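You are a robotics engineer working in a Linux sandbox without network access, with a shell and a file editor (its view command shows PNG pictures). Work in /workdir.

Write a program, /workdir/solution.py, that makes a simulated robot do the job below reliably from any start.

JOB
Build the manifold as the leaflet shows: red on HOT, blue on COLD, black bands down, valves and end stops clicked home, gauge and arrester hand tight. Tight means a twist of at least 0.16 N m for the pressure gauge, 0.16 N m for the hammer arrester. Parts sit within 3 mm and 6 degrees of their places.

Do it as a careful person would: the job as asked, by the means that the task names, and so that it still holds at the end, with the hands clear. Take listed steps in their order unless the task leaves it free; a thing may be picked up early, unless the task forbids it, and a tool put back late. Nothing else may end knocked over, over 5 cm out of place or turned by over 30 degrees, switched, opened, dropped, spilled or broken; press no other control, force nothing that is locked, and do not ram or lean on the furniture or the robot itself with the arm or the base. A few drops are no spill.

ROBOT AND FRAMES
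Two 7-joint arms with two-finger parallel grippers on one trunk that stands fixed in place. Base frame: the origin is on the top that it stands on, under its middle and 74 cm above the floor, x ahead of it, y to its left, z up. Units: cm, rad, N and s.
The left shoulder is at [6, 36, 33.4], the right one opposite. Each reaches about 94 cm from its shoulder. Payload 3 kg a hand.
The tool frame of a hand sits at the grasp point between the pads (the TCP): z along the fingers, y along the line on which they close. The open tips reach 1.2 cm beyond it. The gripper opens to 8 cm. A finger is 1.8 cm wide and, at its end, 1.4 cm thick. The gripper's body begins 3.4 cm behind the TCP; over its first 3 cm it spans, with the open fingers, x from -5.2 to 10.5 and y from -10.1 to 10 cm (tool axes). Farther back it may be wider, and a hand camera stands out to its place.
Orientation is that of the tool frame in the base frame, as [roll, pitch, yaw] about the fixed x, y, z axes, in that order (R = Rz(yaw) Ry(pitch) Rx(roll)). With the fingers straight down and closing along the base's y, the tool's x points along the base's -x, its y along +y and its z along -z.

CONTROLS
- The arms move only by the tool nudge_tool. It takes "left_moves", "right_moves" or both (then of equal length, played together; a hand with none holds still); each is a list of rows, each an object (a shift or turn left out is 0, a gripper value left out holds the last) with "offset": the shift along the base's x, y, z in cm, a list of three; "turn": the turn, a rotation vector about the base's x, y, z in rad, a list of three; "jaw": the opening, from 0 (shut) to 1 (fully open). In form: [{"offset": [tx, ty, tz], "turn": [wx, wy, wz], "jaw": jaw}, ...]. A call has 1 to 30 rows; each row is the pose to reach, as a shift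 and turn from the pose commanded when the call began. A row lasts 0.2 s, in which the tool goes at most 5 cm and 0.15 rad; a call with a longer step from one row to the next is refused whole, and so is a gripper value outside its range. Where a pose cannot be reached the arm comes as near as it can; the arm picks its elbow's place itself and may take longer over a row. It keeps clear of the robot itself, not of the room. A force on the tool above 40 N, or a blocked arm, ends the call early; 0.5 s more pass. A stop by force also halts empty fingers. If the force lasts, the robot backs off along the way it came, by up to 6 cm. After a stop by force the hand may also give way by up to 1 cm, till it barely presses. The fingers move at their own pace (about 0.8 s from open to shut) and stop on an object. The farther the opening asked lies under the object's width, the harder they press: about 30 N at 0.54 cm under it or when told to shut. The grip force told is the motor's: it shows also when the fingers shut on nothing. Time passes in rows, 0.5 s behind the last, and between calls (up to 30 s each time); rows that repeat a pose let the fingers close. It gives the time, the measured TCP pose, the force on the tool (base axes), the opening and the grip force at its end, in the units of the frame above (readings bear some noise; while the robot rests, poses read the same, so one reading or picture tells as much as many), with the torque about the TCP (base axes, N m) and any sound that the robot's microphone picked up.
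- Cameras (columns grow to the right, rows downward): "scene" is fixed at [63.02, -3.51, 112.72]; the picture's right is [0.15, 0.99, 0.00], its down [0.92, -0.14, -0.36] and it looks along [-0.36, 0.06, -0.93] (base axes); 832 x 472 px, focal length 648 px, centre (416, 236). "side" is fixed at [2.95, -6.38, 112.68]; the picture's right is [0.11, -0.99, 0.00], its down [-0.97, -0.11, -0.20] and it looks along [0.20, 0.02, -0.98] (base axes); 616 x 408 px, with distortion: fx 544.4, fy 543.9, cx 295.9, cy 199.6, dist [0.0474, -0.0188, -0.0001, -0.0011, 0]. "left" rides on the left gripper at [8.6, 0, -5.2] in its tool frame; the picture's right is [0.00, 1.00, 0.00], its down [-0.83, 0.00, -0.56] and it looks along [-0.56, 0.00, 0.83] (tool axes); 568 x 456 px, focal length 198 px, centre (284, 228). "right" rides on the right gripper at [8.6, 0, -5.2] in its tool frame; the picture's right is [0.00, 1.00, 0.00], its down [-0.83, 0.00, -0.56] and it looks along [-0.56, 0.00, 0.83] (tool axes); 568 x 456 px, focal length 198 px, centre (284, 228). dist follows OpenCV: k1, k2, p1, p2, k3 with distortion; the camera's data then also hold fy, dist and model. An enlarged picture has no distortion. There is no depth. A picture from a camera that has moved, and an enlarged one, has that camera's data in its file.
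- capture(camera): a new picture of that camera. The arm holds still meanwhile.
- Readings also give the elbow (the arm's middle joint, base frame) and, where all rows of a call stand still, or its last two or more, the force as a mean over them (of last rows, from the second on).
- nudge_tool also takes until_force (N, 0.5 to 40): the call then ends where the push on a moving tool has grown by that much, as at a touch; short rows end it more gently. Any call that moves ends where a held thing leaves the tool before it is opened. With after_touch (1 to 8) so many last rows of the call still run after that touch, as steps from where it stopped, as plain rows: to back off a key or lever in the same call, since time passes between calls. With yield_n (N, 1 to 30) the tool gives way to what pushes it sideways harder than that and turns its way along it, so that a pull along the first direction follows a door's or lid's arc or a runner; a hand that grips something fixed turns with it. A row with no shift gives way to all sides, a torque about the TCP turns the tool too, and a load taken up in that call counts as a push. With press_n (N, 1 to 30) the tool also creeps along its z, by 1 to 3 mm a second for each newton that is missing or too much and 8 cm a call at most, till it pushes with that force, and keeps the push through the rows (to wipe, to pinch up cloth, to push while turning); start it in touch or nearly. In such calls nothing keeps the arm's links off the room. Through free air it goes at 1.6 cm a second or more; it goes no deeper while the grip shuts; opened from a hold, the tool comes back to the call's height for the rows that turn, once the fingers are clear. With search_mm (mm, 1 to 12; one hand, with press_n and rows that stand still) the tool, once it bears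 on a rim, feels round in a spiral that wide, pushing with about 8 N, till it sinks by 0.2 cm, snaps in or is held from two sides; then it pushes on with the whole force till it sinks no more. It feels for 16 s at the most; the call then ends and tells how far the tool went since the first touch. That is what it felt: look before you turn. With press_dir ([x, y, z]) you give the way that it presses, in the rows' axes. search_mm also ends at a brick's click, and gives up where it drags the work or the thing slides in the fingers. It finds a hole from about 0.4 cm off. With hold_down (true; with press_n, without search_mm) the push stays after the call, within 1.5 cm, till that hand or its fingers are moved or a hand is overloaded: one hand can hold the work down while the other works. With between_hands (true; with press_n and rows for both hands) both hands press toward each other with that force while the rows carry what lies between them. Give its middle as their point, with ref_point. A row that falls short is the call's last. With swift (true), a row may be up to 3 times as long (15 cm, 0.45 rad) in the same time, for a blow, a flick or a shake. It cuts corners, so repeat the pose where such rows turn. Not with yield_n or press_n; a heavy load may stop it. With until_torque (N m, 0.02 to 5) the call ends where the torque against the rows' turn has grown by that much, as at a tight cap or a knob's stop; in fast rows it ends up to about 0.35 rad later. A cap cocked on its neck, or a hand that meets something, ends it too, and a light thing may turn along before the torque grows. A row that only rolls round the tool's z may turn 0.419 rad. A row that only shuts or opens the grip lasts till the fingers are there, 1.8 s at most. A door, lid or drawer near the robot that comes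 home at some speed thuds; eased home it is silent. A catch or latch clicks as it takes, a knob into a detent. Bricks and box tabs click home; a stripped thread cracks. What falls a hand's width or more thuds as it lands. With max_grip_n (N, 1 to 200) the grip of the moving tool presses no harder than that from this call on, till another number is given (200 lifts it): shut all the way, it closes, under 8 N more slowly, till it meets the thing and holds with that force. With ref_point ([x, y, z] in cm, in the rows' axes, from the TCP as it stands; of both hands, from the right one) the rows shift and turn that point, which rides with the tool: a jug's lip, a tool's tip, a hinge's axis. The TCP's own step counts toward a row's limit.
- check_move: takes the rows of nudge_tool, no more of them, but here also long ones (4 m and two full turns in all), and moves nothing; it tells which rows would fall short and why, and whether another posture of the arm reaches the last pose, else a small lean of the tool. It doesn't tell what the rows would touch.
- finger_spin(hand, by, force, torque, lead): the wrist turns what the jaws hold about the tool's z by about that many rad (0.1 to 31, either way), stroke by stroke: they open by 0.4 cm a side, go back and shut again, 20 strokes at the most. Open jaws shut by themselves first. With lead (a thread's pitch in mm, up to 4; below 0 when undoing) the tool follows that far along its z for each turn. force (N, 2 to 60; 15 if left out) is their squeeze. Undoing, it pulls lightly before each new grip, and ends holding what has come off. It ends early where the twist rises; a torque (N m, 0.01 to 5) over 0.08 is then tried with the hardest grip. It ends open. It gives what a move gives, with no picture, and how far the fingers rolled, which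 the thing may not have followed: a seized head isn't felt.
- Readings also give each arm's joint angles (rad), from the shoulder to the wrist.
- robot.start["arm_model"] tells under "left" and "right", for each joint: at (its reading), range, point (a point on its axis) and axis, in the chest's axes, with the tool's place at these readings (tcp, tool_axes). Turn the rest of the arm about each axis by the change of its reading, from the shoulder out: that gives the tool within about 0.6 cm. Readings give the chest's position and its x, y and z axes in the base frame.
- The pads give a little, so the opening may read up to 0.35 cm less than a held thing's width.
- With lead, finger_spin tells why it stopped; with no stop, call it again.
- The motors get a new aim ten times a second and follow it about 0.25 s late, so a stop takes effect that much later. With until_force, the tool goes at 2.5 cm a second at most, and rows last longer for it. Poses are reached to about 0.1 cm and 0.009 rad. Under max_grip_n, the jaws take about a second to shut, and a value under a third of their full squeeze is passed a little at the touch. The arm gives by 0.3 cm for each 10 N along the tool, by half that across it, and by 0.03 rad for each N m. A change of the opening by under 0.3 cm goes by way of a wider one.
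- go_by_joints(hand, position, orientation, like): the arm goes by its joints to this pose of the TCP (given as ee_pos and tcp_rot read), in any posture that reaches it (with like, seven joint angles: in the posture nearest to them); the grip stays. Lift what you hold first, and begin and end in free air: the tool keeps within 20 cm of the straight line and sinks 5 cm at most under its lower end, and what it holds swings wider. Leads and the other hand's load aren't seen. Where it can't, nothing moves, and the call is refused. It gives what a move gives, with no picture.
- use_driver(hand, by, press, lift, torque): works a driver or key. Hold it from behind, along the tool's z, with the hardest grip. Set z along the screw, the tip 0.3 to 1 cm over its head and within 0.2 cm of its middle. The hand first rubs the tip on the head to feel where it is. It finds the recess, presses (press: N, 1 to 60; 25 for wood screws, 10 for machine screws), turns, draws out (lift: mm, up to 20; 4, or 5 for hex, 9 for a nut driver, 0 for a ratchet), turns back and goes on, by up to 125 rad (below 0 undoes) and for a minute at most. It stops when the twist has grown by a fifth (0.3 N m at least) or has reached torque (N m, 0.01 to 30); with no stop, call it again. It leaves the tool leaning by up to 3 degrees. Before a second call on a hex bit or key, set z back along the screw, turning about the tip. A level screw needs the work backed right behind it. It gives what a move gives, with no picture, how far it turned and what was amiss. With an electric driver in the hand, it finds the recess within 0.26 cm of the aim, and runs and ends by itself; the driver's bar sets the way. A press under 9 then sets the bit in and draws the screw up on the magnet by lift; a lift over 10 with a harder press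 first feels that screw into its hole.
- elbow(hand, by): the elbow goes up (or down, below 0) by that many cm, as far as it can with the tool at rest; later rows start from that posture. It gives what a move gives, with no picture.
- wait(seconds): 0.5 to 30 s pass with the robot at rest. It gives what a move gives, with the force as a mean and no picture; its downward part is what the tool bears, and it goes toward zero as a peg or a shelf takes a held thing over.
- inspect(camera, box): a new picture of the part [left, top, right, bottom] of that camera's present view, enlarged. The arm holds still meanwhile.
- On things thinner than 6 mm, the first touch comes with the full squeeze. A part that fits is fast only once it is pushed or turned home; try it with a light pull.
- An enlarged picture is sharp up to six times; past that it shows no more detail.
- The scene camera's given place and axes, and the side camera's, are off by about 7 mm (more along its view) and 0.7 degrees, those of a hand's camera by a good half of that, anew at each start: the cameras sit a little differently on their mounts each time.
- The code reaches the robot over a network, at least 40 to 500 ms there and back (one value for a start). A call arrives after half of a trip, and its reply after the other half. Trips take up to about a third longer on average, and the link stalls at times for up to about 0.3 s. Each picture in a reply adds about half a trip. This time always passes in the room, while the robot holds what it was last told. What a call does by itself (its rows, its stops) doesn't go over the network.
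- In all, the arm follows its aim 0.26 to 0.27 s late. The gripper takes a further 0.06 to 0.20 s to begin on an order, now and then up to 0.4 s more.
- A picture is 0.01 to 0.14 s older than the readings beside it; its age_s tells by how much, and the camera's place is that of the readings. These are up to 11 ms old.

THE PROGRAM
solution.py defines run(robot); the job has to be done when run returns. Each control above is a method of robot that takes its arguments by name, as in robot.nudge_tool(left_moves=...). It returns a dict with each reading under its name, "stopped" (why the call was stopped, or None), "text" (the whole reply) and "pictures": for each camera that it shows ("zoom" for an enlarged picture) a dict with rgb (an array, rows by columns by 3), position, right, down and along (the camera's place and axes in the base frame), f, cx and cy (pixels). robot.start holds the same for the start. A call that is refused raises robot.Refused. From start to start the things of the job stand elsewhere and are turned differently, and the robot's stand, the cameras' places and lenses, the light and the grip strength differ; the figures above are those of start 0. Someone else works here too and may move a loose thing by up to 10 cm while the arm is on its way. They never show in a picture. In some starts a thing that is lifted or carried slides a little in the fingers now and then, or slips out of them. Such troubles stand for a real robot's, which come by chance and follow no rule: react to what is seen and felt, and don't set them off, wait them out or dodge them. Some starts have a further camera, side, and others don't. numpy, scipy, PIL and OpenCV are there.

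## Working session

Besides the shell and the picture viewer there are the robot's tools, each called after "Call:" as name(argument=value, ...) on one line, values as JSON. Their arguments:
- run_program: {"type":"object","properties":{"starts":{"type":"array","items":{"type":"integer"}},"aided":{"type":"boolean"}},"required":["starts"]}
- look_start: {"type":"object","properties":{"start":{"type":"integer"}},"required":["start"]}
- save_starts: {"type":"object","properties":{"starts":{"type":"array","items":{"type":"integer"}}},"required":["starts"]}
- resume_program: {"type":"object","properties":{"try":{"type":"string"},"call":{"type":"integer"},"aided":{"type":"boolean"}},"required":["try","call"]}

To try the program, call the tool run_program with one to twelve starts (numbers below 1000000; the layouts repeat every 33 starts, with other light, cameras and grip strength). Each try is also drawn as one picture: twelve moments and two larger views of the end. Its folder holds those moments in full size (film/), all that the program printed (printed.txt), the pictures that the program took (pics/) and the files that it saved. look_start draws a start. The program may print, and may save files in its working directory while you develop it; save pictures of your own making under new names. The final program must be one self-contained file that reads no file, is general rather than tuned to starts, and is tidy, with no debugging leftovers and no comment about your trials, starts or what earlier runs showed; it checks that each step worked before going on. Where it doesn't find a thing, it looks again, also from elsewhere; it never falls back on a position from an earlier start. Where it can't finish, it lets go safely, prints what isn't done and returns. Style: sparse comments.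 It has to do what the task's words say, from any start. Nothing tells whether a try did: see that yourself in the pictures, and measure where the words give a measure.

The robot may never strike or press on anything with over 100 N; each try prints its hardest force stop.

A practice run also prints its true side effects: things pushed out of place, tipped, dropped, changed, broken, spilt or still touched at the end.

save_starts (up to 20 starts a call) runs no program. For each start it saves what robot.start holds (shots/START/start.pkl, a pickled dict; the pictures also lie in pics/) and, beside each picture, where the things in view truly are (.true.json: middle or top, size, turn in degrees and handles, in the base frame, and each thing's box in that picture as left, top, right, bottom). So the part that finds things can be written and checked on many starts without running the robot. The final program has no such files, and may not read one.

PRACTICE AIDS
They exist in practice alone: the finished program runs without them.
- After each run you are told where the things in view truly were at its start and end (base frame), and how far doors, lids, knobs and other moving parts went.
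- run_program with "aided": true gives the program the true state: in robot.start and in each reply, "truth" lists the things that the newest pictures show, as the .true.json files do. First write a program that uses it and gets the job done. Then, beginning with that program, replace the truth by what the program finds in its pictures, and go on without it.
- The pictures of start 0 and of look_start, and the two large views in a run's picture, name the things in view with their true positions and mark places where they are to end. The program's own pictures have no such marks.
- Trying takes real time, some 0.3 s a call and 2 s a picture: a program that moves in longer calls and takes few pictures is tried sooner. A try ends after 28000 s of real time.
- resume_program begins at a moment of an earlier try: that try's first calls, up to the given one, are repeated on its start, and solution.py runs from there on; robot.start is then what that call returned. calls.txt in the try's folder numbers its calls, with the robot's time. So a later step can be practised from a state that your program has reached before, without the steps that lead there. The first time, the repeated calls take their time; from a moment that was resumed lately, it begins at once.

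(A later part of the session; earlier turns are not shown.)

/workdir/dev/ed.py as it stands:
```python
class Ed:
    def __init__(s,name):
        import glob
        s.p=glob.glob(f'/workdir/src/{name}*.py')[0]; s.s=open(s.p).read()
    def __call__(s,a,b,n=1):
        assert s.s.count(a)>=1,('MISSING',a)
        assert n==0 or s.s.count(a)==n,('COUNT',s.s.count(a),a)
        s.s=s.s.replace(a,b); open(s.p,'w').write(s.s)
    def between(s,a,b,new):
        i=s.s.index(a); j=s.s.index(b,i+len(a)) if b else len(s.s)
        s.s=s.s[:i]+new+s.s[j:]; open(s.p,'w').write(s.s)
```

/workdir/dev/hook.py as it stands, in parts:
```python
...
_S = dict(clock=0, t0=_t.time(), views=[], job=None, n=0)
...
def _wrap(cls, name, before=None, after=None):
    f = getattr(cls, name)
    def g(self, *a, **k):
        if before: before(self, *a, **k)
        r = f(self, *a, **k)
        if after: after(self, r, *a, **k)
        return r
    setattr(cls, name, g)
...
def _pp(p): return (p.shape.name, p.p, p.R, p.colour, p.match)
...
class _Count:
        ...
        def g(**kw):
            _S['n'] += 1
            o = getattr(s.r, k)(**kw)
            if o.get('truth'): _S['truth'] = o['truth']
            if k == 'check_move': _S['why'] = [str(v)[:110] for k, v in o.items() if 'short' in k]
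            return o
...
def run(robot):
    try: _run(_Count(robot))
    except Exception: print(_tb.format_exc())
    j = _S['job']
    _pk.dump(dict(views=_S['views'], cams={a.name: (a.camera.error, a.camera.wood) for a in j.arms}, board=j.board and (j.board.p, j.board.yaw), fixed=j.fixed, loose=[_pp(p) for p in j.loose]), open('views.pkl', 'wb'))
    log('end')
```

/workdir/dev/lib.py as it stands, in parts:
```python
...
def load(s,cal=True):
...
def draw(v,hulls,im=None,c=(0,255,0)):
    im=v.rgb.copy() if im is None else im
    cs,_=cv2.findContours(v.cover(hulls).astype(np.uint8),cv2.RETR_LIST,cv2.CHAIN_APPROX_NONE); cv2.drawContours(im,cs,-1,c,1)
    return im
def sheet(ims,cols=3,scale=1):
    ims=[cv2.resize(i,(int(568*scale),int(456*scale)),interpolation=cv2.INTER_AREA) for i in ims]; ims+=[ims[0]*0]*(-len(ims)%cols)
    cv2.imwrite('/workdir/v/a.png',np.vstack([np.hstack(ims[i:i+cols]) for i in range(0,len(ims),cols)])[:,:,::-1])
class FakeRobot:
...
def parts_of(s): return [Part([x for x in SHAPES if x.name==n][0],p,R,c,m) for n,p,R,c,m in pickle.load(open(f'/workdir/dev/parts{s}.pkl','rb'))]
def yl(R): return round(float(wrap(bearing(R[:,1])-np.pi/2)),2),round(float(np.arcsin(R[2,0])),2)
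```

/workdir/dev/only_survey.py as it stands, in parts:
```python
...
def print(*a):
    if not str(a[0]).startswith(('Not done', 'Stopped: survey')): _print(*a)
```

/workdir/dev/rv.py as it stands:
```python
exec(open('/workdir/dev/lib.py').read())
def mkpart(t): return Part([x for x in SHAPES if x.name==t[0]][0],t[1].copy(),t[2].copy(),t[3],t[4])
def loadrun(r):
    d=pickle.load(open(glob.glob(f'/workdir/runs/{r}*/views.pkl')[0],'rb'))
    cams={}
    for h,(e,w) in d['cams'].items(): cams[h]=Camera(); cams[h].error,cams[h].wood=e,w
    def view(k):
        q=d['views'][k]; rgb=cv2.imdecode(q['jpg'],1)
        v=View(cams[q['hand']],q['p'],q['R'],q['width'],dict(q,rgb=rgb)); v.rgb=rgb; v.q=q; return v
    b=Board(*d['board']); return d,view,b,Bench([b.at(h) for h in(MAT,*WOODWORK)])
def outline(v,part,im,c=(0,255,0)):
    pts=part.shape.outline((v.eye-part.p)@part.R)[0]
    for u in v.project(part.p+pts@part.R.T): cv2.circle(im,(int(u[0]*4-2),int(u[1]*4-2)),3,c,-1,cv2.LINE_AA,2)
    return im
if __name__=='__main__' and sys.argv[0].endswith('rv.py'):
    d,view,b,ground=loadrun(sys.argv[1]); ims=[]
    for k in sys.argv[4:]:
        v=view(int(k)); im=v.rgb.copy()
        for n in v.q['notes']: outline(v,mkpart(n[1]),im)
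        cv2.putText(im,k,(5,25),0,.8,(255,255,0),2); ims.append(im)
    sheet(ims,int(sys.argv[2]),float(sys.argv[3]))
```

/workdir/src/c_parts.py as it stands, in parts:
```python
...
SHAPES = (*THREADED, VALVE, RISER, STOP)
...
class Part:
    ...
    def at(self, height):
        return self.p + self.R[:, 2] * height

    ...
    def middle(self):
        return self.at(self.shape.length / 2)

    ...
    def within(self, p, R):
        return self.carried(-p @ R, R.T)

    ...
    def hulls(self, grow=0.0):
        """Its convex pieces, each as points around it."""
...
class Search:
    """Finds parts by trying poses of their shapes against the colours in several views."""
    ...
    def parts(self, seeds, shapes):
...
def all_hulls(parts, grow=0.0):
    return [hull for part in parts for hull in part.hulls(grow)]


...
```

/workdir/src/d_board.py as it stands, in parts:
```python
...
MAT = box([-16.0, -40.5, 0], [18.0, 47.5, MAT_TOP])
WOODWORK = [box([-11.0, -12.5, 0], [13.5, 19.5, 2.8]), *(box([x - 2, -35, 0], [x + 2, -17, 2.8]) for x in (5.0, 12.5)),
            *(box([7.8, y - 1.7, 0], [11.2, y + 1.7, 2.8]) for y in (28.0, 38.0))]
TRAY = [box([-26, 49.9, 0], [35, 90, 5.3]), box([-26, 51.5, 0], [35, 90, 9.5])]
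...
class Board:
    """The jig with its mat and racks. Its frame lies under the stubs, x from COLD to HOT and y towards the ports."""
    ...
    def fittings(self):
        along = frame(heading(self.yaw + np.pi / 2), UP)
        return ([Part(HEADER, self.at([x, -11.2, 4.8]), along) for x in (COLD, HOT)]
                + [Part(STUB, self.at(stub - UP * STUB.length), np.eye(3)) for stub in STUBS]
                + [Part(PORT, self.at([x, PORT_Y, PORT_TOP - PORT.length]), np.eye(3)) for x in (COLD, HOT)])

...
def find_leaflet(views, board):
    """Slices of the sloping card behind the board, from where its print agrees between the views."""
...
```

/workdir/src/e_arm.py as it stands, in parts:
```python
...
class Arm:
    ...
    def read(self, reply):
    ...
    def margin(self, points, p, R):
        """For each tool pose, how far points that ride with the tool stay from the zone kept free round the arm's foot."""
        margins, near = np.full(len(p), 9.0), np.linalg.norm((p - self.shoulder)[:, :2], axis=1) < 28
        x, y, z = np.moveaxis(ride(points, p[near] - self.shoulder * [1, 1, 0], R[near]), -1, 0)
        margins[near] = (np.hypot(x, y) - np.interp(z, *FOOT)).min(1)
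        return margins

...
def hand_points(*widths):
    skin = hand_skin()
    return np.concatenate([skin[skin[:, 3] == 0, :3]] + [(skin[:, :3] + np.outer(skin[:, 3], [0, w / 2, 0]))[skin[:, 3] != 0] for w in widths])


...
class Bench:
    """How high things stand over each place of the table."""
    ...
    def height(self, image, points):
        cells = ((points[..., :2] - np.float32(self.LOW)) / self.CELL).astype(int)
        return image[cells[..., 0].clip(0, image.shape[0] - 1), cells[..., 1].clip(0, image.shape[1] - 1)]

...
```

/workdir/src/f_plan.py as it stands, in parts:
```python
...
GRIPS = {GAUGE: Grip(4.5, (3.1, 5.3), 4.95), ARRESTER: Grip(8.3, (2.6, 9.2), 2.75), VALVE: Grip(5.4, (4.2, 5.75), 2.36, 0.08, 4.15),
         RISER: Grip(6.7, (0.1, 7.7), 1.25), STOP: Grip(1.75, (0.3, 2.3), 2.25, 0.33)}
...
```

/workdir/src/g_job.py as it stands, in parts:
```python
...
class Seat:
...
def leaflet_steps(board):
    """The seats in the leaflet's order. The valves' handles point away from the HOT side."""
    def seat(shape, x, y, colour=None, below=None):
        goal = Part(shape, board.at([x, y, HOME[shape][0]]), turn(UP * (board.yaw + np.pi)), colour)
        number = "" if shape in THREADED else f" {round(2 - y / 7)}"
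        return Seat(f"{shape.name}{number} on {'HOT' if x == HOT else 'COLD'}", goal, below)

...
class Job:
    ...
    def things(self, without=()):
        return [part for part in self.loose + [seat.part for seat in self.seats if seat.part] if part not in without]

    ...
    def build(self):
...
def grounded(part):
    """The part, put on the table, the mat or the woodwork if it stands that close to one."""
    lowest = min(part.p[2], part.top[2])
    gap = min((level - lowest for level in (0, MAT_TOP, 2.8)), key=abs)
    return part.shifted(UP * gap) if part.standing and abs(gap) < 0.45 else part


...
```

Call:
run_program(starts=[0,1,2,3,4,5,6,7,8,9,10], aided=true)

```text
start 0: the program ran to its end; ended at 207 s after 105 calls; force stops 0; side effects: none; picture: runs/028_start0/film.png
truly, at the start (base frame, cm): red riser pipe middle [45.0, -34.5, 4.8], turned -90.0 degrees; blue riser pipe middle [45.0, -27.5, 4.8], turned -90.0 degrees; blue riser pipe middle [45.0, -20.5, 4.8], turned -90.0 degrees; red riser pipe middle [37.5, -34.5, 4.8], turned -90.0 degrees; blue riser pipe middle [37.5, -27.5, 4.8], turned -90.0 degrees; red riser pipe middle [37.5, -20.5, 4.8], turned -90.0 degrees; red stop valve middle [23.5, 39.0, 3.9], turned -90.0 degrees; blue stop valve middle [23.5, 32.0, 3.9], turned -90.0 degrees; blue stop valve middle [23.5, 25.0, 3.9], turned -90.0 degrees; red stop valve middle [31.0, 39.0, 3.9], turned -90.0 degrees; blue stop valve middle [31.0, 32.0, 3.9], turned -90.0 degrees; red stop valve middle [31.0, 25.0, 3.9], turned -90.0 degrees; push-fit end stop middle [21.1, -21.1, 2.2], turned 85.0 degrees; push-fit end stop middle [22.5, -27.5, 2.2], turned -90.0 degrees; push-fit end stop middle [17.3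, -36.8, 2.2], turned 126.0 degrees; push-fit end stop middle [28.9, -19.0, 2.2], turned 105.0 degrees
truly, at the end (base frame, cm): red riser pipe middle [45.0, -34.5, 4.8], turned -90.0 degrees; blue riser pipe middle [45.0, -27.5, 4.8], turned -90.0 degrees; blue riser pipe middle [45.0, -20.5, 4.8], turned -90.0 degrees; red riser pipe middle [37.5, -34.5, 4.8], turned -90.0 degrees; blue riser pipe middle [37.5, -27.5, 4.8], turned -90.0 degrees; red riser pipe middle [37.5, -20.5, 4.8], turned -90.0 degrees; red stop valve middle [23.5, 39.0, 3.9], turned -90.0 degrees; blue stop valve middle [23.5, 32.0, 3.9], turned -90.0 degrees; blue stop valve middle [23.5, 25.0, 3.9], turned -90.0 degrees; red stop valve middle [31.0, 39.0, 3.9], turned -90.0 degrees; blue stop valve middle [31.0, 32.0, 3.9], turned -90.0 degrees; red stop valve middle [31.0, 25.0, 3.9], turned -90.0 degrees; push-fit end stop middle [21.1, -21.1, 2.2], turned 85.0 degrees; push-fit end stop middle [22.5, -27.5, 2.2], turned -90.0 degrees; push-fit end stop middle [17.3, -36.8, 2.2], turned 126.0 degrees; push-fit end stop middle [28.9, -19.0, 2.2], turned 105.0 degrees
[46 99 81] board 32.50,-1.50,0.00 -0.0023 -0.23,0.30,-0.00,0.16,-0.30,0.29 -0.11,-0.07,0.10,0.92,0.15,0.24
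[105 206 180] search 32.50,-1.50,0.00 60 views 0 23 [1, 1, 6, 6, 6] missing []
[105 206 180] end

start 1: the program ran to its end; ended at 275 s after 161 calls; force stops 0; side effects: none; picture: runs/028_start1/film.png
truly, at the start (base frame, cm): red riser pipe middle [45.0, -34.5, 4.8], turned -90.0 degrees; blue riser pipe middle [45.0, -27.5, 4.8], turned -90.0 degrees; blue riser pipe middle [45.0, -20.5, 4.8], turned -90.0 degrees; red riser pipe middle [37.5, -34.5, 4.8], turned -90.0 degrees; blue riser pipe middle [37.5, -27.5, 4.8], turned -90.0 degrees; red riser pipe middle [37.5, -20.5, 4.8], turned -90.0 degrees; red stop valve middle [23.5, 39.0, 3.9], turned -90.0 degrees; blue stop valve middle [23.5, 32.0, 3.9], turned -90.0 degrees; blue stop valve middle [23.5, 25.0, 3.9], turned -90.0 degrees; red stop valve middle [35.9, 39.1, 3.9], turned -34.0 degrees; blue stop valve middle [32.4, 32.0, 3.9], turned -69.0 degrees; red stop valve middle [33.8, 26.2, 3.9], turned 97.0 degrees; push-fit end stop middle [18.3, -21.4, 2.2], turned 159.0 degrees; push-fit end stop middle [22.5, -27.5, 2.2], turned -90.0 degrees; push-fit end stop middle [4.1, -19.1, 1.3], turned 39.0 degrees; push-fit end stop middle [48.4, -18.2, 2.2], turned -23.0 degrees
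truly, at the end (base frame, cm): red riser pipe middle [45.0, -34.5, 4.8], turned -90.0 degrees; blue riser pipe middle [45.0, -27.5, 4.8], turned -90.0 degrees; blue riser pipe middle [45.0, -20.5, 4.8], turned -90.0 degrees; red riser pipe middle [37.5, -34.5, 4.8], turned -90.0 degrees; blue riser pipe middle [37.5, -27.5, 4.8], turned -90.0 degrees; red riser pipe middle [37.5, -20.5, 4.8], turned -90.0 degrees; red stop valve middle [23.5, 39.0, 3.9], turned -90.0 degrees; blue stop valve middle [23.5, 32.0, 3.9], turned -90.0 degrees; blue stop valve middle [23.5, 25.0, 3.9], turned -90.0 degrees; red stop valve middle [35.9, 39.1, 3.9], turned -34.0 degrees; blue stop valve middle [32.4, 32.0, 3.9], turned -69.0 degrees; red stop valve middle [33.8, 26.2, 3.9], turned 97.0 degrees; push-fit end stop middle [18.3, -21.4, 2.2], turned 159.0 degrees; push-fit end stop middle [22.5, -27.5, 2.2], turned -90.0 degrees; push-fit end stop middle [4.1, -19.1, 1.3], turned 39.0 degrees; push-fit end stop middle [48.4, -18.2, 2.2], turned -23.0 degrees
[30 62 46]   joints right 0.21,-0.18,0.85,2.53,0.20,0.74,0.00 28.37,3.00,21.94 y0.90 l0.00 roll -0.93
[33 67 50]   joints right 0.04,-0.46,0.86,2.75,0.49,0.76,0.88 31.14,-7.96,20.93 y-0.40 l-0.01 roll -2.02
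[41 82 63]   joints right 0.13,-0.08,1.06,2.50,-0.54,0.89,-0.93 27.78,1.53,19.85 y2.50 l0.50 roll 0.49
[46 90 73] board 32.49,-1.49,0.00 0.0001 0.16,-0.31,0.62,0.18,-0.07,0.23 0.17,0.12,-0.51,-0.53,-0.31,0.02
[106 188 166] search 32.49,-1.49,0.00 60 views 0 23 [1, 1, 6, 6, 5] missing ['end stop 1 on HOT', 'end stop 2 on HOT', 'end stop 3 on HOT', 'end stop 1 on COLD', 'end stop 2 on COLD', 'end stop 3 on COLD']
[161 274 224] search 32.49,-1.49,0.00 60 views 23 12 [1, 1, 6, 6, 6] missing []
[161 274 224] end

start 2: the program ran to its end; ended at 136 s after 98 calls; force stops 0; side effects: none; picture: runs/028_start2/film.png
truly, at the start (base frame, cm): red riser pipe middle [50.0, -34.5, 4.8], turned -90.0 degrees; blue riser pipe middle [50.0, -27.5, 4.8], turned -90.0 degrees; blue riser pipe middle [50.0, -20.5, 4.8], turned -90.0 degrees; red riser pipe middle [42.5, -34.5, 4.8], turned -90.0 degrees; blue riser pipe middle [42.5, -27.5, 4.8], turned -90.0 degrees; red riser pipe middle [42.5, -20.5, 4.8], turned -90.0 degrees; red stop valve middle [27.1, 40.2, 3.9], turned -124.0 degrees; blue stop valve middle [28.5, 32.0, 3.9], turned -90.0 degrees; blue stop valve middle [28.5, 25.0, 3.9], turned -90.0 degrees; red stop valve middle [35.7, 40.7, 3.9], turned -156.0 degrees; blue stop valve middle [36.0, 32.0, 3.9], turned -90.0 degrees; red stop valve middle [36.0, 25.0, 3.9], turned -90.0 degrees; push-fit end stop middle [27.5, -20.5, 2.2], turned -90.0 degrees; push-fit end stop middle [31.6, -27.9, 2.2], turned -84.0 degrees; push-fit end stop middle [24.2, -33.6, 2.2], turned 24.0 degrees; push-fit end stop middle [36.9, -16.9, 2.2], turned 152.0 degrees
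truly, at the end (base frame, cm): red riser pipe middle [50.0, -34.5, 4.8], turned -90.0 degrees; blue riser pipe middle [50.0, -27.5, 4.8], turned -90.0 degrees; blue riser pipe middle [50.0, -20.5, 4.8], turned -90.0 degrees; red riser pipe middle [42.5, -34.5, 4.8], turned -90.0 degrees; blue riser pipe middle [42.5, -27.5, 4.8], turned -90.0 degrees; red riser pipe middle [42.5, -20.5, 4.8], turned -90.0 degrees; red stop valve middle [27.1, 40.2, 3.9], turned -124.0 degrees; blue stop valve middle [28.5, 32.0, 3.9], turned -90.0 degrees; blue stop valve middle [28.5, 25.0, 3.9], turned -90.0 degrees; red stop valve middle [35.7, 40.7, 3.9], turned -156.0 degrees; blue stop valve middle [36.0, 32.0, 3.9], turned -90.0 degrees; red stop valve middle [36.0, 25.0, 3.9], turned -90.0 degrees; push-fit end stop middle [27.5, -20.5, 2.2], turned -90.0 degrees; push-fit end stop middle [31.6, -27.9, 2.2], turned -84.0 degrees; push-fit end stop middle [24.2, -33.6, 2.2], turned 24.0 degrees; push-fit end stop middle [36.9, -16.9, 2.2], turned 152.0 degrees
[42 67 57] board 37.51,-1.48,0.00 -0.0008 0.53,0.04,0.35,0.23,-0.32,-0.19 0.08,0.14,-1.02,0.23,0.04,-0.14
[92 132 103]   joints left 0.02,-0.90,0.93,2.87,0.30,1.16,-1.27 27.48,19.50,24.12 y-1.75 l0.45 roll -0.11
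[98 136 117] search 37.51,-1.48,0.00 60 views 0 23 [1, 1, 6, 6, 6] missing []
[98 136 117] end

start 3: the program ran to its end; ended at 132 s after 98 calls; force stops 0; side effects: none; picture: runs/028_start3/film.png
truly, at the start (base frame, cm): red riser pipe middle [50.0, -34.5, 4.8], turned -90.0 degrees; blue riser pipe middle [50.0, -27.5, 4.8], turned -90.0 degrees; blue riser pipe middle [50.0, -20.5, 4.8], turned -90.0 degrees; red riser pipe middle [42.5, -34.5, 4.8], turned -90.0 degrees; blue riser pipe middle [42.5, -27.5, 4.8], turned -90.0 degrees; red riser pipe middle [42.5, -20.5, 4.8], turned -90.0 degrees; red stop valve middle [26.9, 38.6, 3.9], turned 176.0 degrees; blue stop valve middle [28.5, 32.0, 3.9], turned -90.0 degrees; blue stop valve middle [28.5, 25.0, 3.9], turned -90.0 degrees; red stop valve middle [36.0, 39.0, 3.9], turned -90.0 degrees; blue stop valve middle [36.0, 32.0, 3.9], turned -90.0 degrees; red stop valve middle [38.5, 25.9, 3.9], turned 89.0 degrees; push-fit end stop middle [27.5, -20.5, 2.2], turned -90.0 degrees; push-fit end stop middle [22.0, -22.7, 2.2], turned 89.0 degrees; push-fit end stop middle [19.6, -32.4, 1.2], turned -88.0 degrees; push-fit end stop middle [34.0, -20.5, 2.2], turned -90.0 degrees
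truly, at the end (base frame, cm): red riser pipe middle [50.0, -34.5, 4.8], turned -90.0 degrees; blue riser pipe middle [50.0, -27.5, 4.8], turned -90.0 degrees; blue riser pipe middle [50.0, -20.5, 4.8], turned -90.0 degrees; red riser pipe middle [42.5, -34.5, 4.8], turned -90.0 degrees; blue riser pipe middle [42.5, -27.5, 4.8], turned -90.0 degrees; red riser pipe middle [42.5, -20.5, 4.8], turned -90.0 degrees; red stop valve middle [26.9, 38.6, 3.9], turned 176.0 degrees; blue stop valve middle [28.5, 32.0, 3.9], turned -90.0 degrees; blue stop valve middle [28.5, 25.0, 3.9], turned -90.0 degrees; red stop valve middle [36.0, 39.0, 3.9], turned -90.0 degrees; blue stop valve middle [36.0, 32.0, 3.9], turned -90.0 degrees; red stop valve middle [38.5, 25.9, 3.9], turned 89.0 degrees; push-fit end stop middle [27.5, -20.5, 2.2], turned -90.0 degrees; push-fit end stop middle [22.0, -22.7, 2.2], turned 89.0 degrees; push-fit end stop middle [19.6, -32.4, 1.2], turned -88.0 degrees; push-fit end stop middle [34.0, -20.5, 2.2], turned -90.0 degrees
[42 66 62] board 37.50,-1.48,0.00 0.0002 0.08,0.43,-0.88,0.14,-0.36,0.00 -0.65,0.49,-0.56,0.08,-0.32,0.70
[92 128 113]   joints left 0.05,-0.85,0.89,2.86,0.25,1.16,-1.22 27.44,19.44,24.04 y-1.74 l0.45 roll -0.11
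[98 132 130] search 37.50,-1.48,0.00 60 views 0 23 [1, 1, 6, 6, 6] gau(46.53,29.37,3.23 ax -0.03,1.00,0.04 m0.80) end(18.38,-32.41,1.19 ax 1.00,0.04,-0.02 m0.72) missing []
[98 132 130] end

start 4: the program ran to its end; ended at 158 s after 98 calls; force stops 0; side effects: none; picture: runs/028_start4/film.png
truly, at the start (base frame, cm): red riser pipe middle [50.0, -34.5, 4.8], turned -90.0 degrees; blue riser pipe middle [50.0, -27.5, 4.8], turned -90.0 degrees; blue riser pipe middle [50.0, -20.5, 4.8], turned -90.0 degrees; red riser pipe middle [42.5, -34.5, 4.8], turned -90.0 degrees; blue riser pipe middle [42.5, -27.5, 4.8], turned -90.0 degrees; red riser pipe middle [42.5, -20.5, 4.8], turned -90.0 degrees; red stop valve middle [28.5, 39.0, 3.9], turned -90.0 degrees; blue stop valve middle [28.8, 44.6, 3.9], turned -162.0 degrees; blue stop valve middle [25.5, 25.7, 3.9], turned 63.0 degrees; red stop valve middle [36.0, 39.0, 3.9], turned -90.0 degrees; blue stop valve middle [39.1, 34.0, 3.9], turned -95.0 degrees; red stop valve middle [36.0, 25.0, 3.9], turned -90.0 degrees; push-fit end stop middle [23.9, -17.6, 2.2], turned -71.0 degrees; push-fit end stop middle [18.5, -23.2, 1.2], turned -91.0 degrees; push-fit end stop middle [27.5, -37.4, 2.2], turned -21.0 degrees; push-fit end stop middle [43.7, -17.0, 2.2], turned 176.0 degrees
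truly, at the end (base frame, cm): red riser pipe middle [50.0, -34.5, 4.8], turned -90.0 degrees; blue riser pipe middle [50.0, -27.5, 4.8], turned -90.0 degrees; blue riser pipe middle [50.0, -20.5, 4.8], turned -90.0 degrees; red riser pipe middle [42.5, -34.5, 4.8], turned -90.0 degrees; blue riser pipe middle [42.5, -27.5, 4.8], turned -90.0 degrees; red riser pipe middle [42.5, -20.5, 4.8], turned -90.0 degrees; red stop valve middle [28.5, 39.0, 3.9], turned -90.0 degrees; blue stop valve middle [28.8, 44.6, 3.9], turned -162.0 degrees; blue stop valve middle [25.5, 25.7, 3.9], turned 63.0 degrees; red stop valve middle [36.0, 39.0, 3.9], turned -90.0 degrees; blue stop valve middle [39.1, 34.0, 3.9], turned -95.0 degrees; red stop valve middle [36.0, 25.0, 3.9], turned -90.0 degrees; push-fit end stop middle [23.9, -17.6, 2.2], turned -71.0 degrees; push-fit end stop middle [18.5, -23.2, 1.2], turned -91.0 degrees; push-fit end stop middle [27.5, -37.4, 2.2], turned -21.0 degrees; push-fit end stop middle [43.7, -17.0, 2.2], turned 176.0 degrees
[42 76 64] board 37.51,-1.48,0.00 -0.0002 0.26,0.02,-0.74,-0.35,0.29,-0.17 0.16,-0.10,0.37,0.55,0.24,-0.38
[92 152 116]   joints left 0.11,-0.81,0.82,2.87,0.19,1.13,-1.17 27.51,19.44,24.03 y-1.75 l0.44 roll -0.11
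[98 157 139] search 37.51,-1.48,0.00 60 views 0 23 [1, 1, 6, 6, 6] end(17.29,-23.18,1.16 ax 1.00,-0.01,0.01 m0.79) missing []
[98 157 139] end

start 5: the program ran to its end; ended at 160 s after 105 calls; force stops 0; side effects: none; picture: runs/028_start5/film.png
truly, at the start (base frame, cm): red riser pipe middle [45.0, -34.5, 4.8], turned -90.0 degrees; blue riser pipe middle [45.0, -27.5, 4.8], turned -90.0 degrees; blue riser pipe middle [45.0, -20.5, 4.8], turned -90.0 degrees; red riser pipe middle [37.5, -34.5, 4.8], turned -90.0 degrees; blue riser pipe middle [37.5, -27.5, 4.8], turned -90.0 degrees; red riser pipe middle [37.5, -20.5, 4.8], turned -90.0 degrees; red stop valve middle [23.5, 39.0, 3.9], turned -90.0 degrees; blue stop valve middle [23.5, 32.0, 3.9], turned -90.0 degrees; blue stop valve middle [23.5, 25.0, 3.9], turned -90.0 degrees; red stop valve middle [31.0, 39.0, 3.9], turned -90.0 degrees; blue stop valve middle [31.0, 32.0, 3.9], turned -90.0 degrees; red stop valve middle [30.9, 26.3, 3.9], turned 30.0 degrees; push-fit end stop middle [11.2, -21.4, 1.3], turned -123.0 degrees; push-fit end stop middle [23.6, -28.2, 2.2], turned 39.0 degrees; push-fit end stop middle [25.0, -40.2, 2.2], turned 103.0 degrees; push-fit end stop middle [29.0, -20.5, 2.2], turned -90.0 degrees
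truly, at the end (base frame, cm): red riser pipe middle [45.0, -34.5, 4.8], turned -90.0 degrees; blue riser pipe middle [45.0, -27.5, 4.8], turned -90.0 degrees; blue riser pipe middle [45.0, -20.5, 4.8], turned -90.0 degrees; red riser pipe middle [37.5, -34.5, 4.8], turned -90.0 degrees; blue riser pipe middle [37.5, -27.5, 4.8], turned -90.0 degrees; red riser pipe middle [37.5, -20.5, 4.8], turned -90.0 degrees; red stop valve middle [23.5, 39.0, 3.9], turned -90.0 degrees; blue stop valve middle [23.5, 32.0, 3.9], turned -90.0 degrees; blue stop valve middle [23.5, 25.0, 3.9], turned -90.0 degrees; red stop valve middle [31.0, 39.0, 3.9], turned -90.0 degrees; blue stop valve middle [31.0, 32.0, 3.9], turned -90.0 degrees; red stop valve middle [30.9, 26.3, 3.9], turned 30.0 degrees; push-fit end stop middle [11.2, -21.4, 1.3], turned -123.0 degrees; push-fit end stop middle [23.6, -28.2, 2.2], turned 39.0 degrees; push-fit end stop middle [25.0, -40.2, 2.2], turned 103.0 degrees; push-fit end stop middle [29.0, -20.5, 2.2], turned -90.0 degrees
[30 57 48]   joints right 0.10,-0.21,0.97,2.53,0.26,0.75,-0.04 28.23,3.05,21.97 y0.91 l-0.00 roll -0.93
[33 61 52]   joints right -0.04,-0.51,0.95,2.74,0.57,0.81,0.81 30.95,-7.95,21.01 y-0.39 l-0.00 roll -2.02
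[41 73 62]   joints right -0.03,-0.15,1.23,2.52,-0.46,0.85,-0.98 27.43,1.33,19.79 y2.50 l0.50 roll 0.49
[46 80 72] board 32.50,-1.49,0.00 -0.0002 0.12,0.20,-0.65,0.80,0.28,-0.09 -0.48,-0.10,-0.14,0.21,-0.09,0.04
[105 160 149] search 32.50,-1.49,0.00 60 views 0 23 [1, 1, 6, 6, 6] missing []
[105 160 149] end

start 6: the program ran to its end; ended at 177 s after 106 calls; force stops 0; side effects: none; picture: runs/028_start6/film.png
truly, at the start (base frame, cm): red riser pipe middle [45.0, -34.5, 4.8], turned -90.0 degrees; blue riser pipe middle [45.0, -27.5, 4.8], turned -90.0 degrees; blue riser pipe middle [45.0, -20.5, 4.8], turned -90.0 degrees; red riser pipe middle [37.5, -34.5, 4.8], turned -90.0 degrees; blue riser pipe middle [37.5, -27.5, 4.8], turned -90.0 degrees; red riser pipe middle [37.5, -20.5, 4.8], turned -90.0 degrees; red stop valve middle [23.5, 39.0, 3.9], turned -90.0 degrees; blue stop valve middle [23.5, 32.0, 3.9], turned -90.0 degrees; blue stop valve middle [23.5, 25.0, 3.9], turned -90.0 degrees; red stop valve middle [31.0, 39.0, 3.9], turned -90.0 degrees; blue stop valve middle [31.0, 32.0, 3.9], turned -90.0 degrees; red stop valve middle [31.0, 25.0, 3.9], turned -90.0 degrees; push-fit end stop middle [13.9, -17.3, 1.2], turned 87.0 degrees; push-fit end stop middle [22.5, -27.5, 2.2], turned -90.0 degrees; push-fit end stop middle [21.0, -41.1, 2.2], turned 76.0 degrees; push-fit end stop middle [25.7, -21.2, 2.2], turned 95.0 degrees
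truly, at the end (base frame, cm): red riser pipe middle [45.0, -34.5, 4.8], turned -90.0 degrees; blue riser pipe middle [45.0, -27.5, 4.8], turned -90.0 degrees; blue riser pipe middle [45.0, -20.5, 4.8], turned -90.0 degrees; red riser pipe middle [37.5, -34.5, 4.8], turned -90.0 degrees; blue riser pipe middle [37.5, -27.5, 4.8], turned -90.0 degrees; red riser pipe middle [37.5, -20.5, 4.8], turned -90.0 degrees; red stop valve middle [23.5, 39.0, 3.9], turned -90.0 degrees; blue stop valve middle [23.5, 32.0, 3.9], turned -90.0 degrees; blue stop valve middle [23.5, 25.0, 3.9], turned -90.0 degrees; red stop valve middle [31.0, 39.0, 3.9], turned -90.0 degrees; blue stop valve middle [31.0, 32.0, 3.9], turned -90.0 degrees; red stop valve middle [31.0, 25.0, 3.9], turned -90.0 degrees; push-fit end stop middle [13.9, -17.3, 1.2], turned 87.0 degrees; push-fit end stop middle [22.5, -27.5, 2.2], turned -90.0 degrees; push-fit end stop middle [21.0, -41.1, 2.2], turned 76.0 degrees; push-fit end stop middle [25.7, -21.2, 2.2], turned 95.0 degrees
[47 87 70] board 32.51,-1.49,0.00 -0.0001 -0.62,0.08,-0.27,-0.78,0.42,0.21 0.28,-0.34,0.28,-0.61,-0.63,0.43
[106 176 157] search 32.51,-1.49,0.00 60 views 0 23 [1, 1, 6, 7, 6] bris(10.63,-52.09,3.45 ax -0.02,1.00,-0.04 m0.50) end(12.69,-17.28,1.07 ax 1.00,-0.06,0.02 m0.86) missing []
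[106 176 157] end

start 7: the program ran to its end; ended at 179 s after 105 calls; force stops 0; side effects: none; picture: runs/028_start7/film.png
truly, at the start (base frame, cm): red riser pipe middle [45.0, -34.5, 4.8], turned -90.0 degrees; blue riser pipe middle [45.0, -27.5, 4.8], turned -90.0 degrees; blue riser pipe middle [45.0, -20.5, 4.8], turned -90.0 degrees; red riser pipe middle [37.5, -34.5, 4.8], turned -90.0 degrees; blue riser pipe middle [37.5, -27.5, 4.8], turned -90.0 degrees; red riser pipe middle [37.5, -20.5, 4.8], turned -90.0 degrees; red stop valve middle [23.5, 39.0, 3.9], turned -90.0 degrees; blue stop valve middle [23.4, 32.5, 3.9], turned 54.0 degrees; blue stop valve middle [23.5, 25.0, 3.9], turned -90.0 degrees; red stop valve middle [31.0, 39.0, 3.9], turned -90.0 degrees; blue stop valve middle [31.0, 32.0, 3.9], turned -90.0 degrees; red stop valve middle [29.7, 26.5, 3.9], turned 114.0 degrees; push-fit end stop middle [15.0, -15.8, 1.3], turned -20.0 degrees; push-fit end stop middle [22.5, -27.5, 2.2], turned -90.0 degrees; push-fit end stop middle [7.0, -23.0, 1.3], turned -159.0 degrees; push-fit end stop middle [26.6, -18.1, 2.2], turned -67.0 degrees
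truly, at the end (base frame, cm): red riser pipe middle [45.0, -34.5, 4.8], turned -90.0 degrees; blue riser pipe middle [45.0, -27.5, 4.8], turned -90.0 degrees; blue riser pipe middle [45.0, -20.5, 4.8], turned -90.0 degrees; red riser pipe middle [37.5, -34.5, 4.8], turned -90.0 degrees; blue riser pipe middle [37.5, -27.5, 4.8], turned -90.0 degrees; red riser pipe middle [37.5, -20.5, 4.8], turned -90.0 degrees; red stop valve middle [23.5, 39.0, 3.9], turned -90.0 degrees; blue stop valve middle [23.4, 32.5, 3.9], turned 54.0 degrees; blue stop valve middle [23.5, 25.0, 3.9], turned -90.0 degrees; red stop valve middle [31.0, 39.0, 3.9], turned -90.0 degrees; blue stop valve middle [31.0, 32.0, 3.9], turned -90.0 degrees; red stop valve middle [29.7, 26.5, 3.9], turned 114.0 degrees; push-fit end stop middle [15.0, -15.8, 1.3], turned -20.0 degrees; push-fit end stop middle [22.5, -27.5, 2.2], turned -90.0 degrees; push-fit end stop middle [7.0, -23.0, 1.3], turned -159.0 degrees; push-fit end stop middle [26.6, -18.1, 2.2], turned -67.0 degrees
[46 86 71] board 32.51,-1.49,0.00 0.0000 0.12,0.19,-0.33,0.48,-0.62,-0.68 0.42,-0.09,0.01,0.81,-0.55,-0.17
[105 178 155] search 32.51,-1.49,0.00 60 views 0 23 [1, 1, 6, 6, 6] missing []
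[105 178 155] end

start 8: the program ran to its end; ended at 132 s after 98 calls; force stops 0; side effects: none; picture: runs/028_start8/film.png
truly, at the start (base frame, cm): red riser pipe middle [50.0, -34.5, 4.8], turned -90.0 degrees; blue riser pipe middle [50.0, -27.5, 4.8], turned -90.0 degrees; blue riser pipe middle [50.0, -20.5, 4.8], turned -90.0 degrees; red riser pipe middle [42.5, -34.5, 4.8], turned -90.0 degrees; blue riser pipe middle [42.5, -27.5, 4.8], turned -90.0 degrees; red riser pipe middle [42.5, -20.5, 4.8], turned -90.0 degrees; red stop valve middle [28.5, 39.0, 3.9], turned -90.0 degrees; blue stop valve middle [28.5, 32.0, 3.9], turned -90.0 degrees; blue stop valve middle [28.5, 25.0, 3.9], turned -90.0 degrees; red stop valve middle [34.7, 39.9, 3.9], turned 117.0 degrees; blue stop valve middle [37.8, 32.8, 3.9], turned -32.0 degrees; red stop valve middle [36.0, 25.0, 3.9], turned -90.0 degrees; push-fit end stop middle [11.8, -15.8, 1.3], turned -87.0 degrees; push-fit end stop middle [29.6, -30.4, 2.2], turned -166.0 degrees; push-fit end stop middle [18.4, -30.7, 1.3], turned 109.0 degrees; push-fit end stop middle [34.0, -20.5, 2.2], turned -90.0 degrees
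truly, at the end (base frame, cm): red riser pipe middle [50.0, -34.5, 4.8], turned -90.0 degrees; blue riser pipe middle [50.0, -27.5, 4.8], turned -90.0 degrees; blue riser pipe middle [50.0, -20.5, 4.8], turned -90.0 degrees; red riser pipe middle [42.5, -34.5, 4.8], turned -90.0 degrees; blue riser pipe middle [42.5, -27.5, 4.8], turned -90.0 degrees; red riser pipe middle [42.5, -20.5, 4.8], turned -90.0 degrees; red stop valve middle [28.5, 39.0, 3.9], turned -90.0 degrees; blue stop valve middle [28.5, 32.0, 3.9], turned -90.0 degrees; blue stop valve middle [28.5, 25.0, 3.9], turned -90.0 degrees; red stop valve middle [34.7, 39.9, 3.9], turned 117.0 degrees; blue stop valve middle [37.8, 32.8, 3.9], turned -32.0 degrees; red stop valve middle [36.0, 25.0, 3.9], turned -90.0 degrees; push-fit end stop middle [11.8, -15.8, 1.3], turned -87.0 degrees; push-fit end stop middle [29.6, -30.4, 2.2], turned -166.0 degrees; push-fit end stop middle [18.4, -30.7, 1.3], turned 109.0 degrees; push-fit end stop middle [34.0, -20.5, 2.2], turned -90.0 degrees
[42 66 61] board 37.50,-1.50,0.00 0.0003 -0.20,-0.45,-0.20,0.24,-0.20,-0.26 -0.07,0.05,-0.61,0.55,0.58,-0.07
[92 128 114]   joints left -0.02,-0.91,0.96,2.86,0.33,1.18,-1.29 27.53,19.48,24.04 y-1.74 l0.45 roll -0.11
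[98 132 130] search 37.50,-1.50,0.00 60 views 0 23 [1, 1, 6, 6, 6] missing []
[98 132 130] end

start 9: the program ran to its end; ended at 179 s after 105 calls; force stops 0; side effects: none; picture: runs/028_start9/film.png
truly, at the start (base frame, cm): red riser pipe middle [45.0, -34.5, 4.8], turned -90.0 degrees; blue riser pipe middle [45.0, -27.5, 4.8], turned -90.0 degrees; blue riser pipe middle [45.0, -20.5, 4.8], turned -90.0 degrees; red riser pipe middle [37.5, -34.5, 4.8], turned -90.0 degrees; blue riser pipe middle [37.5, -27.5, 4.8], turned -90.0 degrees; red riser pipe middle [37.5, -20.5, 4.8], turned -90.0 degrees; red stop valve middle [23.5, 39.0, 3.9], turned -90.0 degrees; blue stop valve middle [23.5, 32.0, 3.9], turned -90.0 degrees; blue stop valve middle [23.5, 25.0, 3.9], turned -90.0 degrees; red stop valve middle [31.0, 39.0, 3.9], turned -90.0 degrees; blue stop valve middle [29.6, 32.0, 3.9], turned 167.0 degrees; red stop valve middle [31.0, 25.0, 3.9], turned -90.0 degrees; push-fit end stop middle [22.5, -20.5, 2.2], turned -90.0 degrees; push-fit end stop middle [22.5, -27.5, 2.2], turned -90.0 degrees; push-fit end stop middle [26.8, -41.3, 2.2], turned -130.0 degrees; push-fit end stop middle [29.0, -20.5, 2.2], turned -90.0 degrees
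truly, at the end (base frame, cm): red riser pipe middle [45.0, -34.5, 4.8], turned -90.0 degrees; blue riser pipe middle [45.0, -27.5, 4.8], turned -90.0 degrees; blue riser pipe middle [45.0, -20.5, 4.8], turned -90.0 degrees; red riser pipe middle [37.5, -34.5, 4.8], turned -90.0 degrees; blue riser pipe middle [37.5, -27.5, 4.8], turned -90.0 degrees; red riser pipe middle [37.5, -20.5, 4.8], turned -90.0 degrees; red stop valve middle [23.5, 39.0, 3.9], turned -90.0 degrees; blue stop valve middle [23.5, 32.0, 3.9], turned -90.0 degrees; blue stop valve middle [23.5, 25.0, 3.9], turned -90.0 degrees; red stop valve middle [31.0, 39.0, 3.9], turned -90.0 degrees; blue stop valve middle [29.6, 32.0, 3.9], turned 167.0 degrees; red stop valve middle [31.0, 25.0, 3.9], turned -90.0 degrees; push-fit end stop middle [22.5, -20.5, 2.2], turned -90.0 degrees; push-fit end stop middle [22.5, -27.5, 2.2], turned -90.0 degrees; push-fit end stop middle [26.8, -41.3, 2.2], turned -130.0 degrees; push-fit end stop middle [29.0, -20.5, 2.2], turned -90.0 degrees
[41 79 59]   joints right 0.30,-0.06,0.89,2.49,-0.56,0.91,-0.92 28.21,1.47,20.05 y2.49 l0.50 roll 0.50
[46 86 70] board 32.51,-1.49,0.00 0.0008 0.10,-0.14,0.05,-0.24,0.67,-0.22 0.25,-0.10,-0.45,0.40,0.32,-0.19
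[105 178 155] search 32.51,-1.49,0.00 60 views 0 23 [1, 1, 6, 7, 6] bris(10.84,-44.38,4.06 ax -0.13,-0.96,-0.23 m0.50) missing []
[105 178 155] end

start 10: the program ran to its end; ended at 163 s after 105 calls; force stops 0; side effects: none; picture: runs/028_start10/film.png
truly, at the start (base frame, cm): red riser pipe middle [45.0, -34.5, 4.8], turned -90.0 degrees; blue riser pipe middle [45.0, -27.5, 4.8], turned -90.0 degrees; blue riser pipe middle [45.0, -20.5, 4.8], turned -90.0 degrees; red riser pipe middle [37.5, -34.5, 4.8], turned -90.0 degrees; blue riser pipe middle [37.5, -27.5, 4.8], turned -90.0 degrees; red riser pipe middle [37.5, -20.5, 4.8], turned -90.0 degrees; red stop valve middle [23.5, 39.0, 3.9], turned -90.0 degrees; blue stop valve middle [23.5, 32.0, 3.9], turned -90.0 degrees; blue stop valve middle [23.5, 25.0, 3.9], turned -90.0 degrees; red stop valve middle [33.7, 39.8, 3.9], turned 30.0 degrees; blue stop valve middle [31.0, 32.0, 3.9], turned -90.0 degrees; red stop valve middle [29.9, 24.1, 3.9], turned -87.0 degrees; push-fit end stop middle [11.8, -14.3, 1.3], turned 84.0 degrees; push-fit end stop middle [17.6, -23.5, 2.2], turned 120.0 degrees; push-fit end stop middle [22.5, -40.9, 2.2], turned 71.0 degrees; push-fit end stop middle [30.5, -17.7, 2.2], turned -173.0 degrees
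truly, at the end (base frame, cm): red riser pipe middle [45.0, -34.5, 4.8], turned -90.0 degrees; blue riser pipe middle [45.0, -27.5, 4.8], turned -90.0 degrees; blue riser pipe middle [45.0, -20.5, 4.8], turned -90.0 degrees; red riser pipe middle [37.5, -34.5, 4.8], turned -90.0 degrees; blue riser pipe middle [37.5, -27.5, 4.8], turned -90.0 degrees; red riser pipe middle [37.5, -20.5, 4.8], turned -90.0 degrees; red stop valve middle [23.5, 39.0, 3.9], turned -90.0 degrees; blue stop valve middle [23.5, 32.0, 3.9], turned -90.0 degrees; blue stop valve middle [23.5, 25.0, 3.9], turned -90.0 degrees; red stop valve middle [33.7, 39.8, 3.9], turned 30.0 degrees; blue stop valve middle [31.0, 32.0, 3.9], turned -90.0 degrees; red stop valve middle [29.9, 24.1, 3.9], turned -87.0 degrees; push-fit end stop middle [11.8, -14.3, 1.3], turned 84.0 degrees; push-fit end stop middle [17.6, -23.5, 2.2], turned 120.0 degrees; push-fit end stop middle [22.5, -40.9, 2.2], turned 71.0 degrees; push-fit end stop middle [30.5, -17.7, 2.2], turned -173.0 degrees
[46 81 66] board 32.51,-1.51,0.00 -0.0018 -0.05,0.21,0.64,0.61,-0.25,-0.70 -0.04,0.48,0.29,0.03,-0.46,0.76
[105 162 149] search 32.51,-1.51,0.00 60 views 0 23 [1, 1, 6, 6, 6] missing []
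[105 162 149] end
```

```bash
cd /workdir; cat > /tmp/e1.py <<'EOF'
exec(open('/workdir/dev/ed.py').read())
e=Ed('g_')
e('''            if all(np.linalg.norm(part.middle - other.middle) > 1.5 for other in self.things()):
''','''            points = np.concatenate(part.hulls())
            rests = (points[:, 2] - self.ground.height(self.ground.tight, points)).min() < 1.0
            if rests and all(np.linalg.norm(part.middle - other.middle) > 1.5 for other in self.things()):
''')
EOF
python3 /tmp/e1.py
cat > dev/dry.py <<'EOF'
exec(open('/workdir/dev/rv.py').read())
class Dry:
    Refused=ValueError
    def __init__(s):
        s.start=dict(FakeRobot.start); s.st=dict(s.start); s.n=0; s.grip=0
    def nudge_tool(s,**k):
        h='left' if 'left_moves' in k else 'right'; r=k[h+'_moves'][-1]; st=s.st=dict(s.st); s.n+=1
        st[h+'_ee_pos']=np.add(st[h+'_ee_pos'],r['offset']); st[h+'_contact_force']=[0,0,0]; st[h+'_joint angles']=[0]*7
        st[h+'_tcp_rot']=(Rot.from_rotvec(r['turn'])*Rot.from_euler('xyz',st[h+'_tcp_rot'])).as_euler('xyz')
        if 'jaw' in r: st[h+'_width']=r['jaw']*8 or s.grip
        return st
    def check_move(s,**k): return {}
    def finger_spin(s,**k): return dict(s.st,stopped='twist')
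Arm.look=lambda *a:None
def _f(v): return ','.join('%.1f'%x for x in np.ravel(v))
class DJ(Job):
    def find_jig(s): return []
    def survey(s,views=()): pass
    def confirm(s,p,v): return p
    def check_hold(s): return True
    def track(s,*a): pass
    def inspect(s,seats): pass
    def is_tight(s): return True
    def take_hold(s,g):
        s.robot.grip=GRIPS[g.part.shape].width; p=g.part
        if g.cost>6 or s.loud: print('   %s(%s%s) %s %.1f'%(p.shape.name[:3],_f(p.middle),'' if p.upright else ' ax '+_f(p.R[:,2]),g.arm.name[0],g.cost),yl(g.R),_f(p.within(g.p,g.R).at(GRIPS[p.shape].height)),'mg %.2f'%g.arm.margin(hand_points(g.opening),g.p[None],g.R[None])[0],end='')
        s.loud=s.shown=g.cost>6 or s.loud; s.loud=False
        Job.take_hold(s,g)
    def set_down(s,seat):
        Job.set_down(s,seat); p=s.loose[-1]; print(' -> put',_f(p.middle),'' if p.upright else _f(p.R[:,2]),yl(s.arm.R)); s.loud=True
    def start_in(s,seat):
        r=Job.start_in(s,seat)
        if r and s.shown: print(' -> in',seat.name,yl(s.arm.R))
        return r
def setup(name):
    if name.isdigit():
        c=pickle.load(open(f'/workdir/dev/cal{name}.pkl','rb')); b=Board(c['board'][0]*[1,1,0],0); ps=[grounded(p) for p in parts_of(int(name))]
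        fixed=[b.at(MAT)]+[b.at(w) for w in WOODWORK+TRAY]+all_hulls(b.fittings())+find_leaflet(load(int(name))[2],b)
    else:
        d=pickle.load(open(glob.glob(f'/workdir/runs/{name}/views.pkl')[0],'rb')); b=Board(*d['board']); fixed=d['fixed']; ps=[mkpart(t) for t in d.get('first',d['loose'])]
    j=DJ(Dry()); j.board,j.steps,j.fixed,j.loose,j.loud=b,leaflet_steps(b),fixed,[p for p in ps if p.middle[1]>-44],False
    j.ground=Bench([b.at(h) for h in(MAT,*WOODWORK)])
    return j
if sys.argv[0].endswith('dry.py'):
  for name in sys.argv[1:]:
    j=setup(name); t=time.time()
    try: j.build(); r='ok'
    except (Stuck,Setback) as e: r='STUCK %s; left %s'%(e,[_f(p.middle) for p in j.loose][:3])
    print(name,r,'%d calls %.0f s'%(j.robot.n,time.time()-t),flush=True)
EOF
sed -i "s/loose=\[_pp(p) for p in j.loose\])/loose=[_pp(p) for p in j.loose], first=_S.get('first'))/" dev/hook.py
python3 - <<'EOF'
exec(open('/workdir/dev/ed.py').read())
e=Ed('../dev/hook')
e("_wrap(Job, '__init__'","_wrap(Job, 'bring_out', before=lambda s: _S.update(first=[_pp(p) for p in s.loose]))\n_wrap(Job, '__init__'")
e=Ed('../dev/t_ref')
e("S=Search(vs,b.hulls())","S=Search(vs,b.hulls(),Bench([b.at(h) for h in(MAT,*WOODWORK)]))")
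e("S.parts(sd)","S.parts(sd,SHAPES)")
EOF
(timeout 280 python3 dev/t_ref.py 11 12 14 18 19 21 22 23 > /tmp/ref.txt 2>&1 &) ; timeout 500 python3 dev/dry.py 028_start{0,1,2,3,4,5,6,7,8} 024_start9 2>&1 | cut -c1-200; cat /tmp/ref.txt | cut -c1-260
```

```text
   end(17.3,-36.8,2.1) r 12.2 (0.43, 0.92) -0.2,1.6,0.8 mg 0.26 -> in end stop 3 on COLD (-0.56, 0.92)
028_start0 ok 533 calls 37 s
028_start1 ok 531 calls 33 s
028_start2 ok 520 calls 29 s
   gau(46.5,32.1,3.3 ax -0.0,1.0,0.0) l 16.9 (1.6, 0.5) -0.8,0.6,0.3 mg 9.00 -> put 15.5,18.0,2.5 0.7,-0.7,-0.0 (-0.79, 0.54)
   gau(15.5,18.0,2.5 ax 0.7,-0.7,-0.0) l 9.2 (-0.79, 0.8) -0.0,0.0,-0.0 mg 8.23 -> in gauge on COLD (-1.99, -0.77)
   end(19.6,-32.4,1.2 ax 1.0,0.0,-0.0) r 16.4 (0.04, 0.7) -0.3,-0.0,0.7 mg -0.26 -> in end stop 3 on COLD (2.0, -0.89)
028_start3 ok 555 calls 33 s
   end(18.5,-23.2,1.2 ax 1.0,-0.0,0.0) r 7.9 (-0.01, 0.65) -0.3,0.0,0.3 mg 3.51 -> in end stop 3 on COLD (2.35, -0.91)
028_start4 ok 524 calls 31 s
028_start5 ok 533 calls 21 s
   end(13.9,-17.4,1.1 ax 1.0,-0.1,0.0) l 8.3 (-0.06, 0.65) -0.5,0.0,0.4 mg 9.00 -> put 10.5,-16.0,1.2 -0.7,-0.7,0.0 (-2.36, 0.67)
   gau(42.0,26.5,3.6) l 0.9 (-1.05, 0.0) -0.0,0.0,0.0 mg 9.00 -> in gauge on COLD (-1.6, 0.0)
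   end(10.5,-16.0,1.2 ax -0.7,-0.7,0.0) l 8.4 (-2.36, 0.8) -0.8,0.0,-0.0 mg 9.00 -> in end stop 3 on COLD (2.36, -0.77)
028_start6 ok 546 calls 29 s
028_start7 ok 537 calls 26 s
028_start8 ok 523 calls 32 s
024_start9 STUCK no gauge is in sight and in reach; left ['50.3,30.7,2.5', '39.6,33.4,5.9', '31.5,25.0,3.9'] 0 calls 4 s
11 34 8.3 [1, 1, 6, 6, 6] 
12 39 8.8 [1, 1, 6, 6, 6] | gau [48.7 20.1  2.2] [ 0.96 -0.03  0.27] 0.51
14 47 8.3 [1, 1, 6, 6, 6] 
18 49 8.4 [1, 1, 6, 6, 6] | arr [51.1 38.2  1.5] [ 1.   -0.04 -0.02] 0.88
19 41 10.4 [1, 1, 6, 6, 6] 
21 43 10.3 [1, 1, 6, 6, 6] 
22 50 12.1 [1, 1, 6, 7, 6] | end [ 12.2 -17.    1.1] [1.   0.05 0.01] 0.73| ris [ 46.4 -54.5   3.3] [ 0.01  1.   -0.05] 0.48
23 38 9.0 [1, 1, 6, 6, 6] 
riser [ 0.02   0.02  -0.208  0.     0.89 ] [0.02  0.028 0.059 0.    0.062] [0.065 0.084 0.385 0.   ] 0.7056179775280899
valve [ 0.017  0.022 -0.005 -0.185  0.781] [0.034 0.029 0.057 1.065 0.051] [0.108 0.093 0.14  2.756] 0.6626323751891074
end stop [-0.006  0.018 -0.079  0.     0.796] [0.081 0.039 0.172 0.    0.076] [0.388 0.152 0.61  0.   ] 0.5671232876712329
```

```bash
cd /workdir; cat > /tmp/t.py <<'EOF'
exec(open('/workdir/dev/rv.py').read())
d,view,b,ground=loadrun('024')
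print([h.min(0).tolist()+h.max(0).tolist() for h in np.round(d['fixed'][:25:8],1)])
ims=[]
for k in (24,25,26):
    v=view(k); ims.append(draw(v,d['fixed'][:25]))
d,view,b,ground=loadrun('028_start9')
print([h.min(0).tolist()+h.max(0).tolist() for h in np.round(d['fixed'][:25:8],1)])
for k in (14,17,19):
    v=view(k); ims.append(draw(v,d['fixed'][:25]))
sheet(ims,3,.9)
for s in range(11):
    d,view,b,ground=loadrun(f'028_start{s}/'[:-1]+'/../028_start%d'%s) if 0 else (pickle.load(open(f'/workdir/runs/028_start{s}/views.pkl','rb')),0,0,0)
    h=np.array(d['fixed'][:25])-d['board'][0]; print(s,h[0].min(0)[:2],h[0].max(0)[1].round(1),h[20].min(0)[0].round(1),end=' | ')
EOF
python3 /tmp/t.py
```

```text
[[51.8, -10.0, 0.0, 82.1, 34.0, 1.0], [56.6, -10.0, 0.0, 82.1, 34.0, 9.0], [61.4, -10.0, 0.0, 82.1, 34.0, 17.0], [66.2, -10.0, 0.0, 82.1, 34.0, 25.0]]
[[51.8, -10.5, 0.0, 82.1, 32.0, 1.0], [56.6, -10.5, 0.0, 82.1, 32.0, 9.0], [61.4, -10.5, 0.0, 82.1, 32.0, 17.0], [66.2, -10.5, 0.0, 82.1, 32.0, 25.0]]
0 [ 18.756 -19.114] 26.5 30.8 | 1 [ 18.796 -19.998] 28.0 30.8 | 2 [ 18.785 -18.04 ] 28.5 30.8 | 3 [ 18.794 -18.496] 29.0 30.8 | 4 [ 18.795 -20.511] 27.0 30.8 | 5 [ 19.296 -21.01 ] 25.0 31.3 | 6 [ 18.798 -21.004] 26.5 30.8 | 7 [ 18.8 -21. ] 28.0 30.8 | 8 [ 19.789 -15.993] 32.0 31.8 | 9 [19.274 -8.985] 33.5 31.3 | 10 [ 18.764 -20.586] 28.0 30.8 | 
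```

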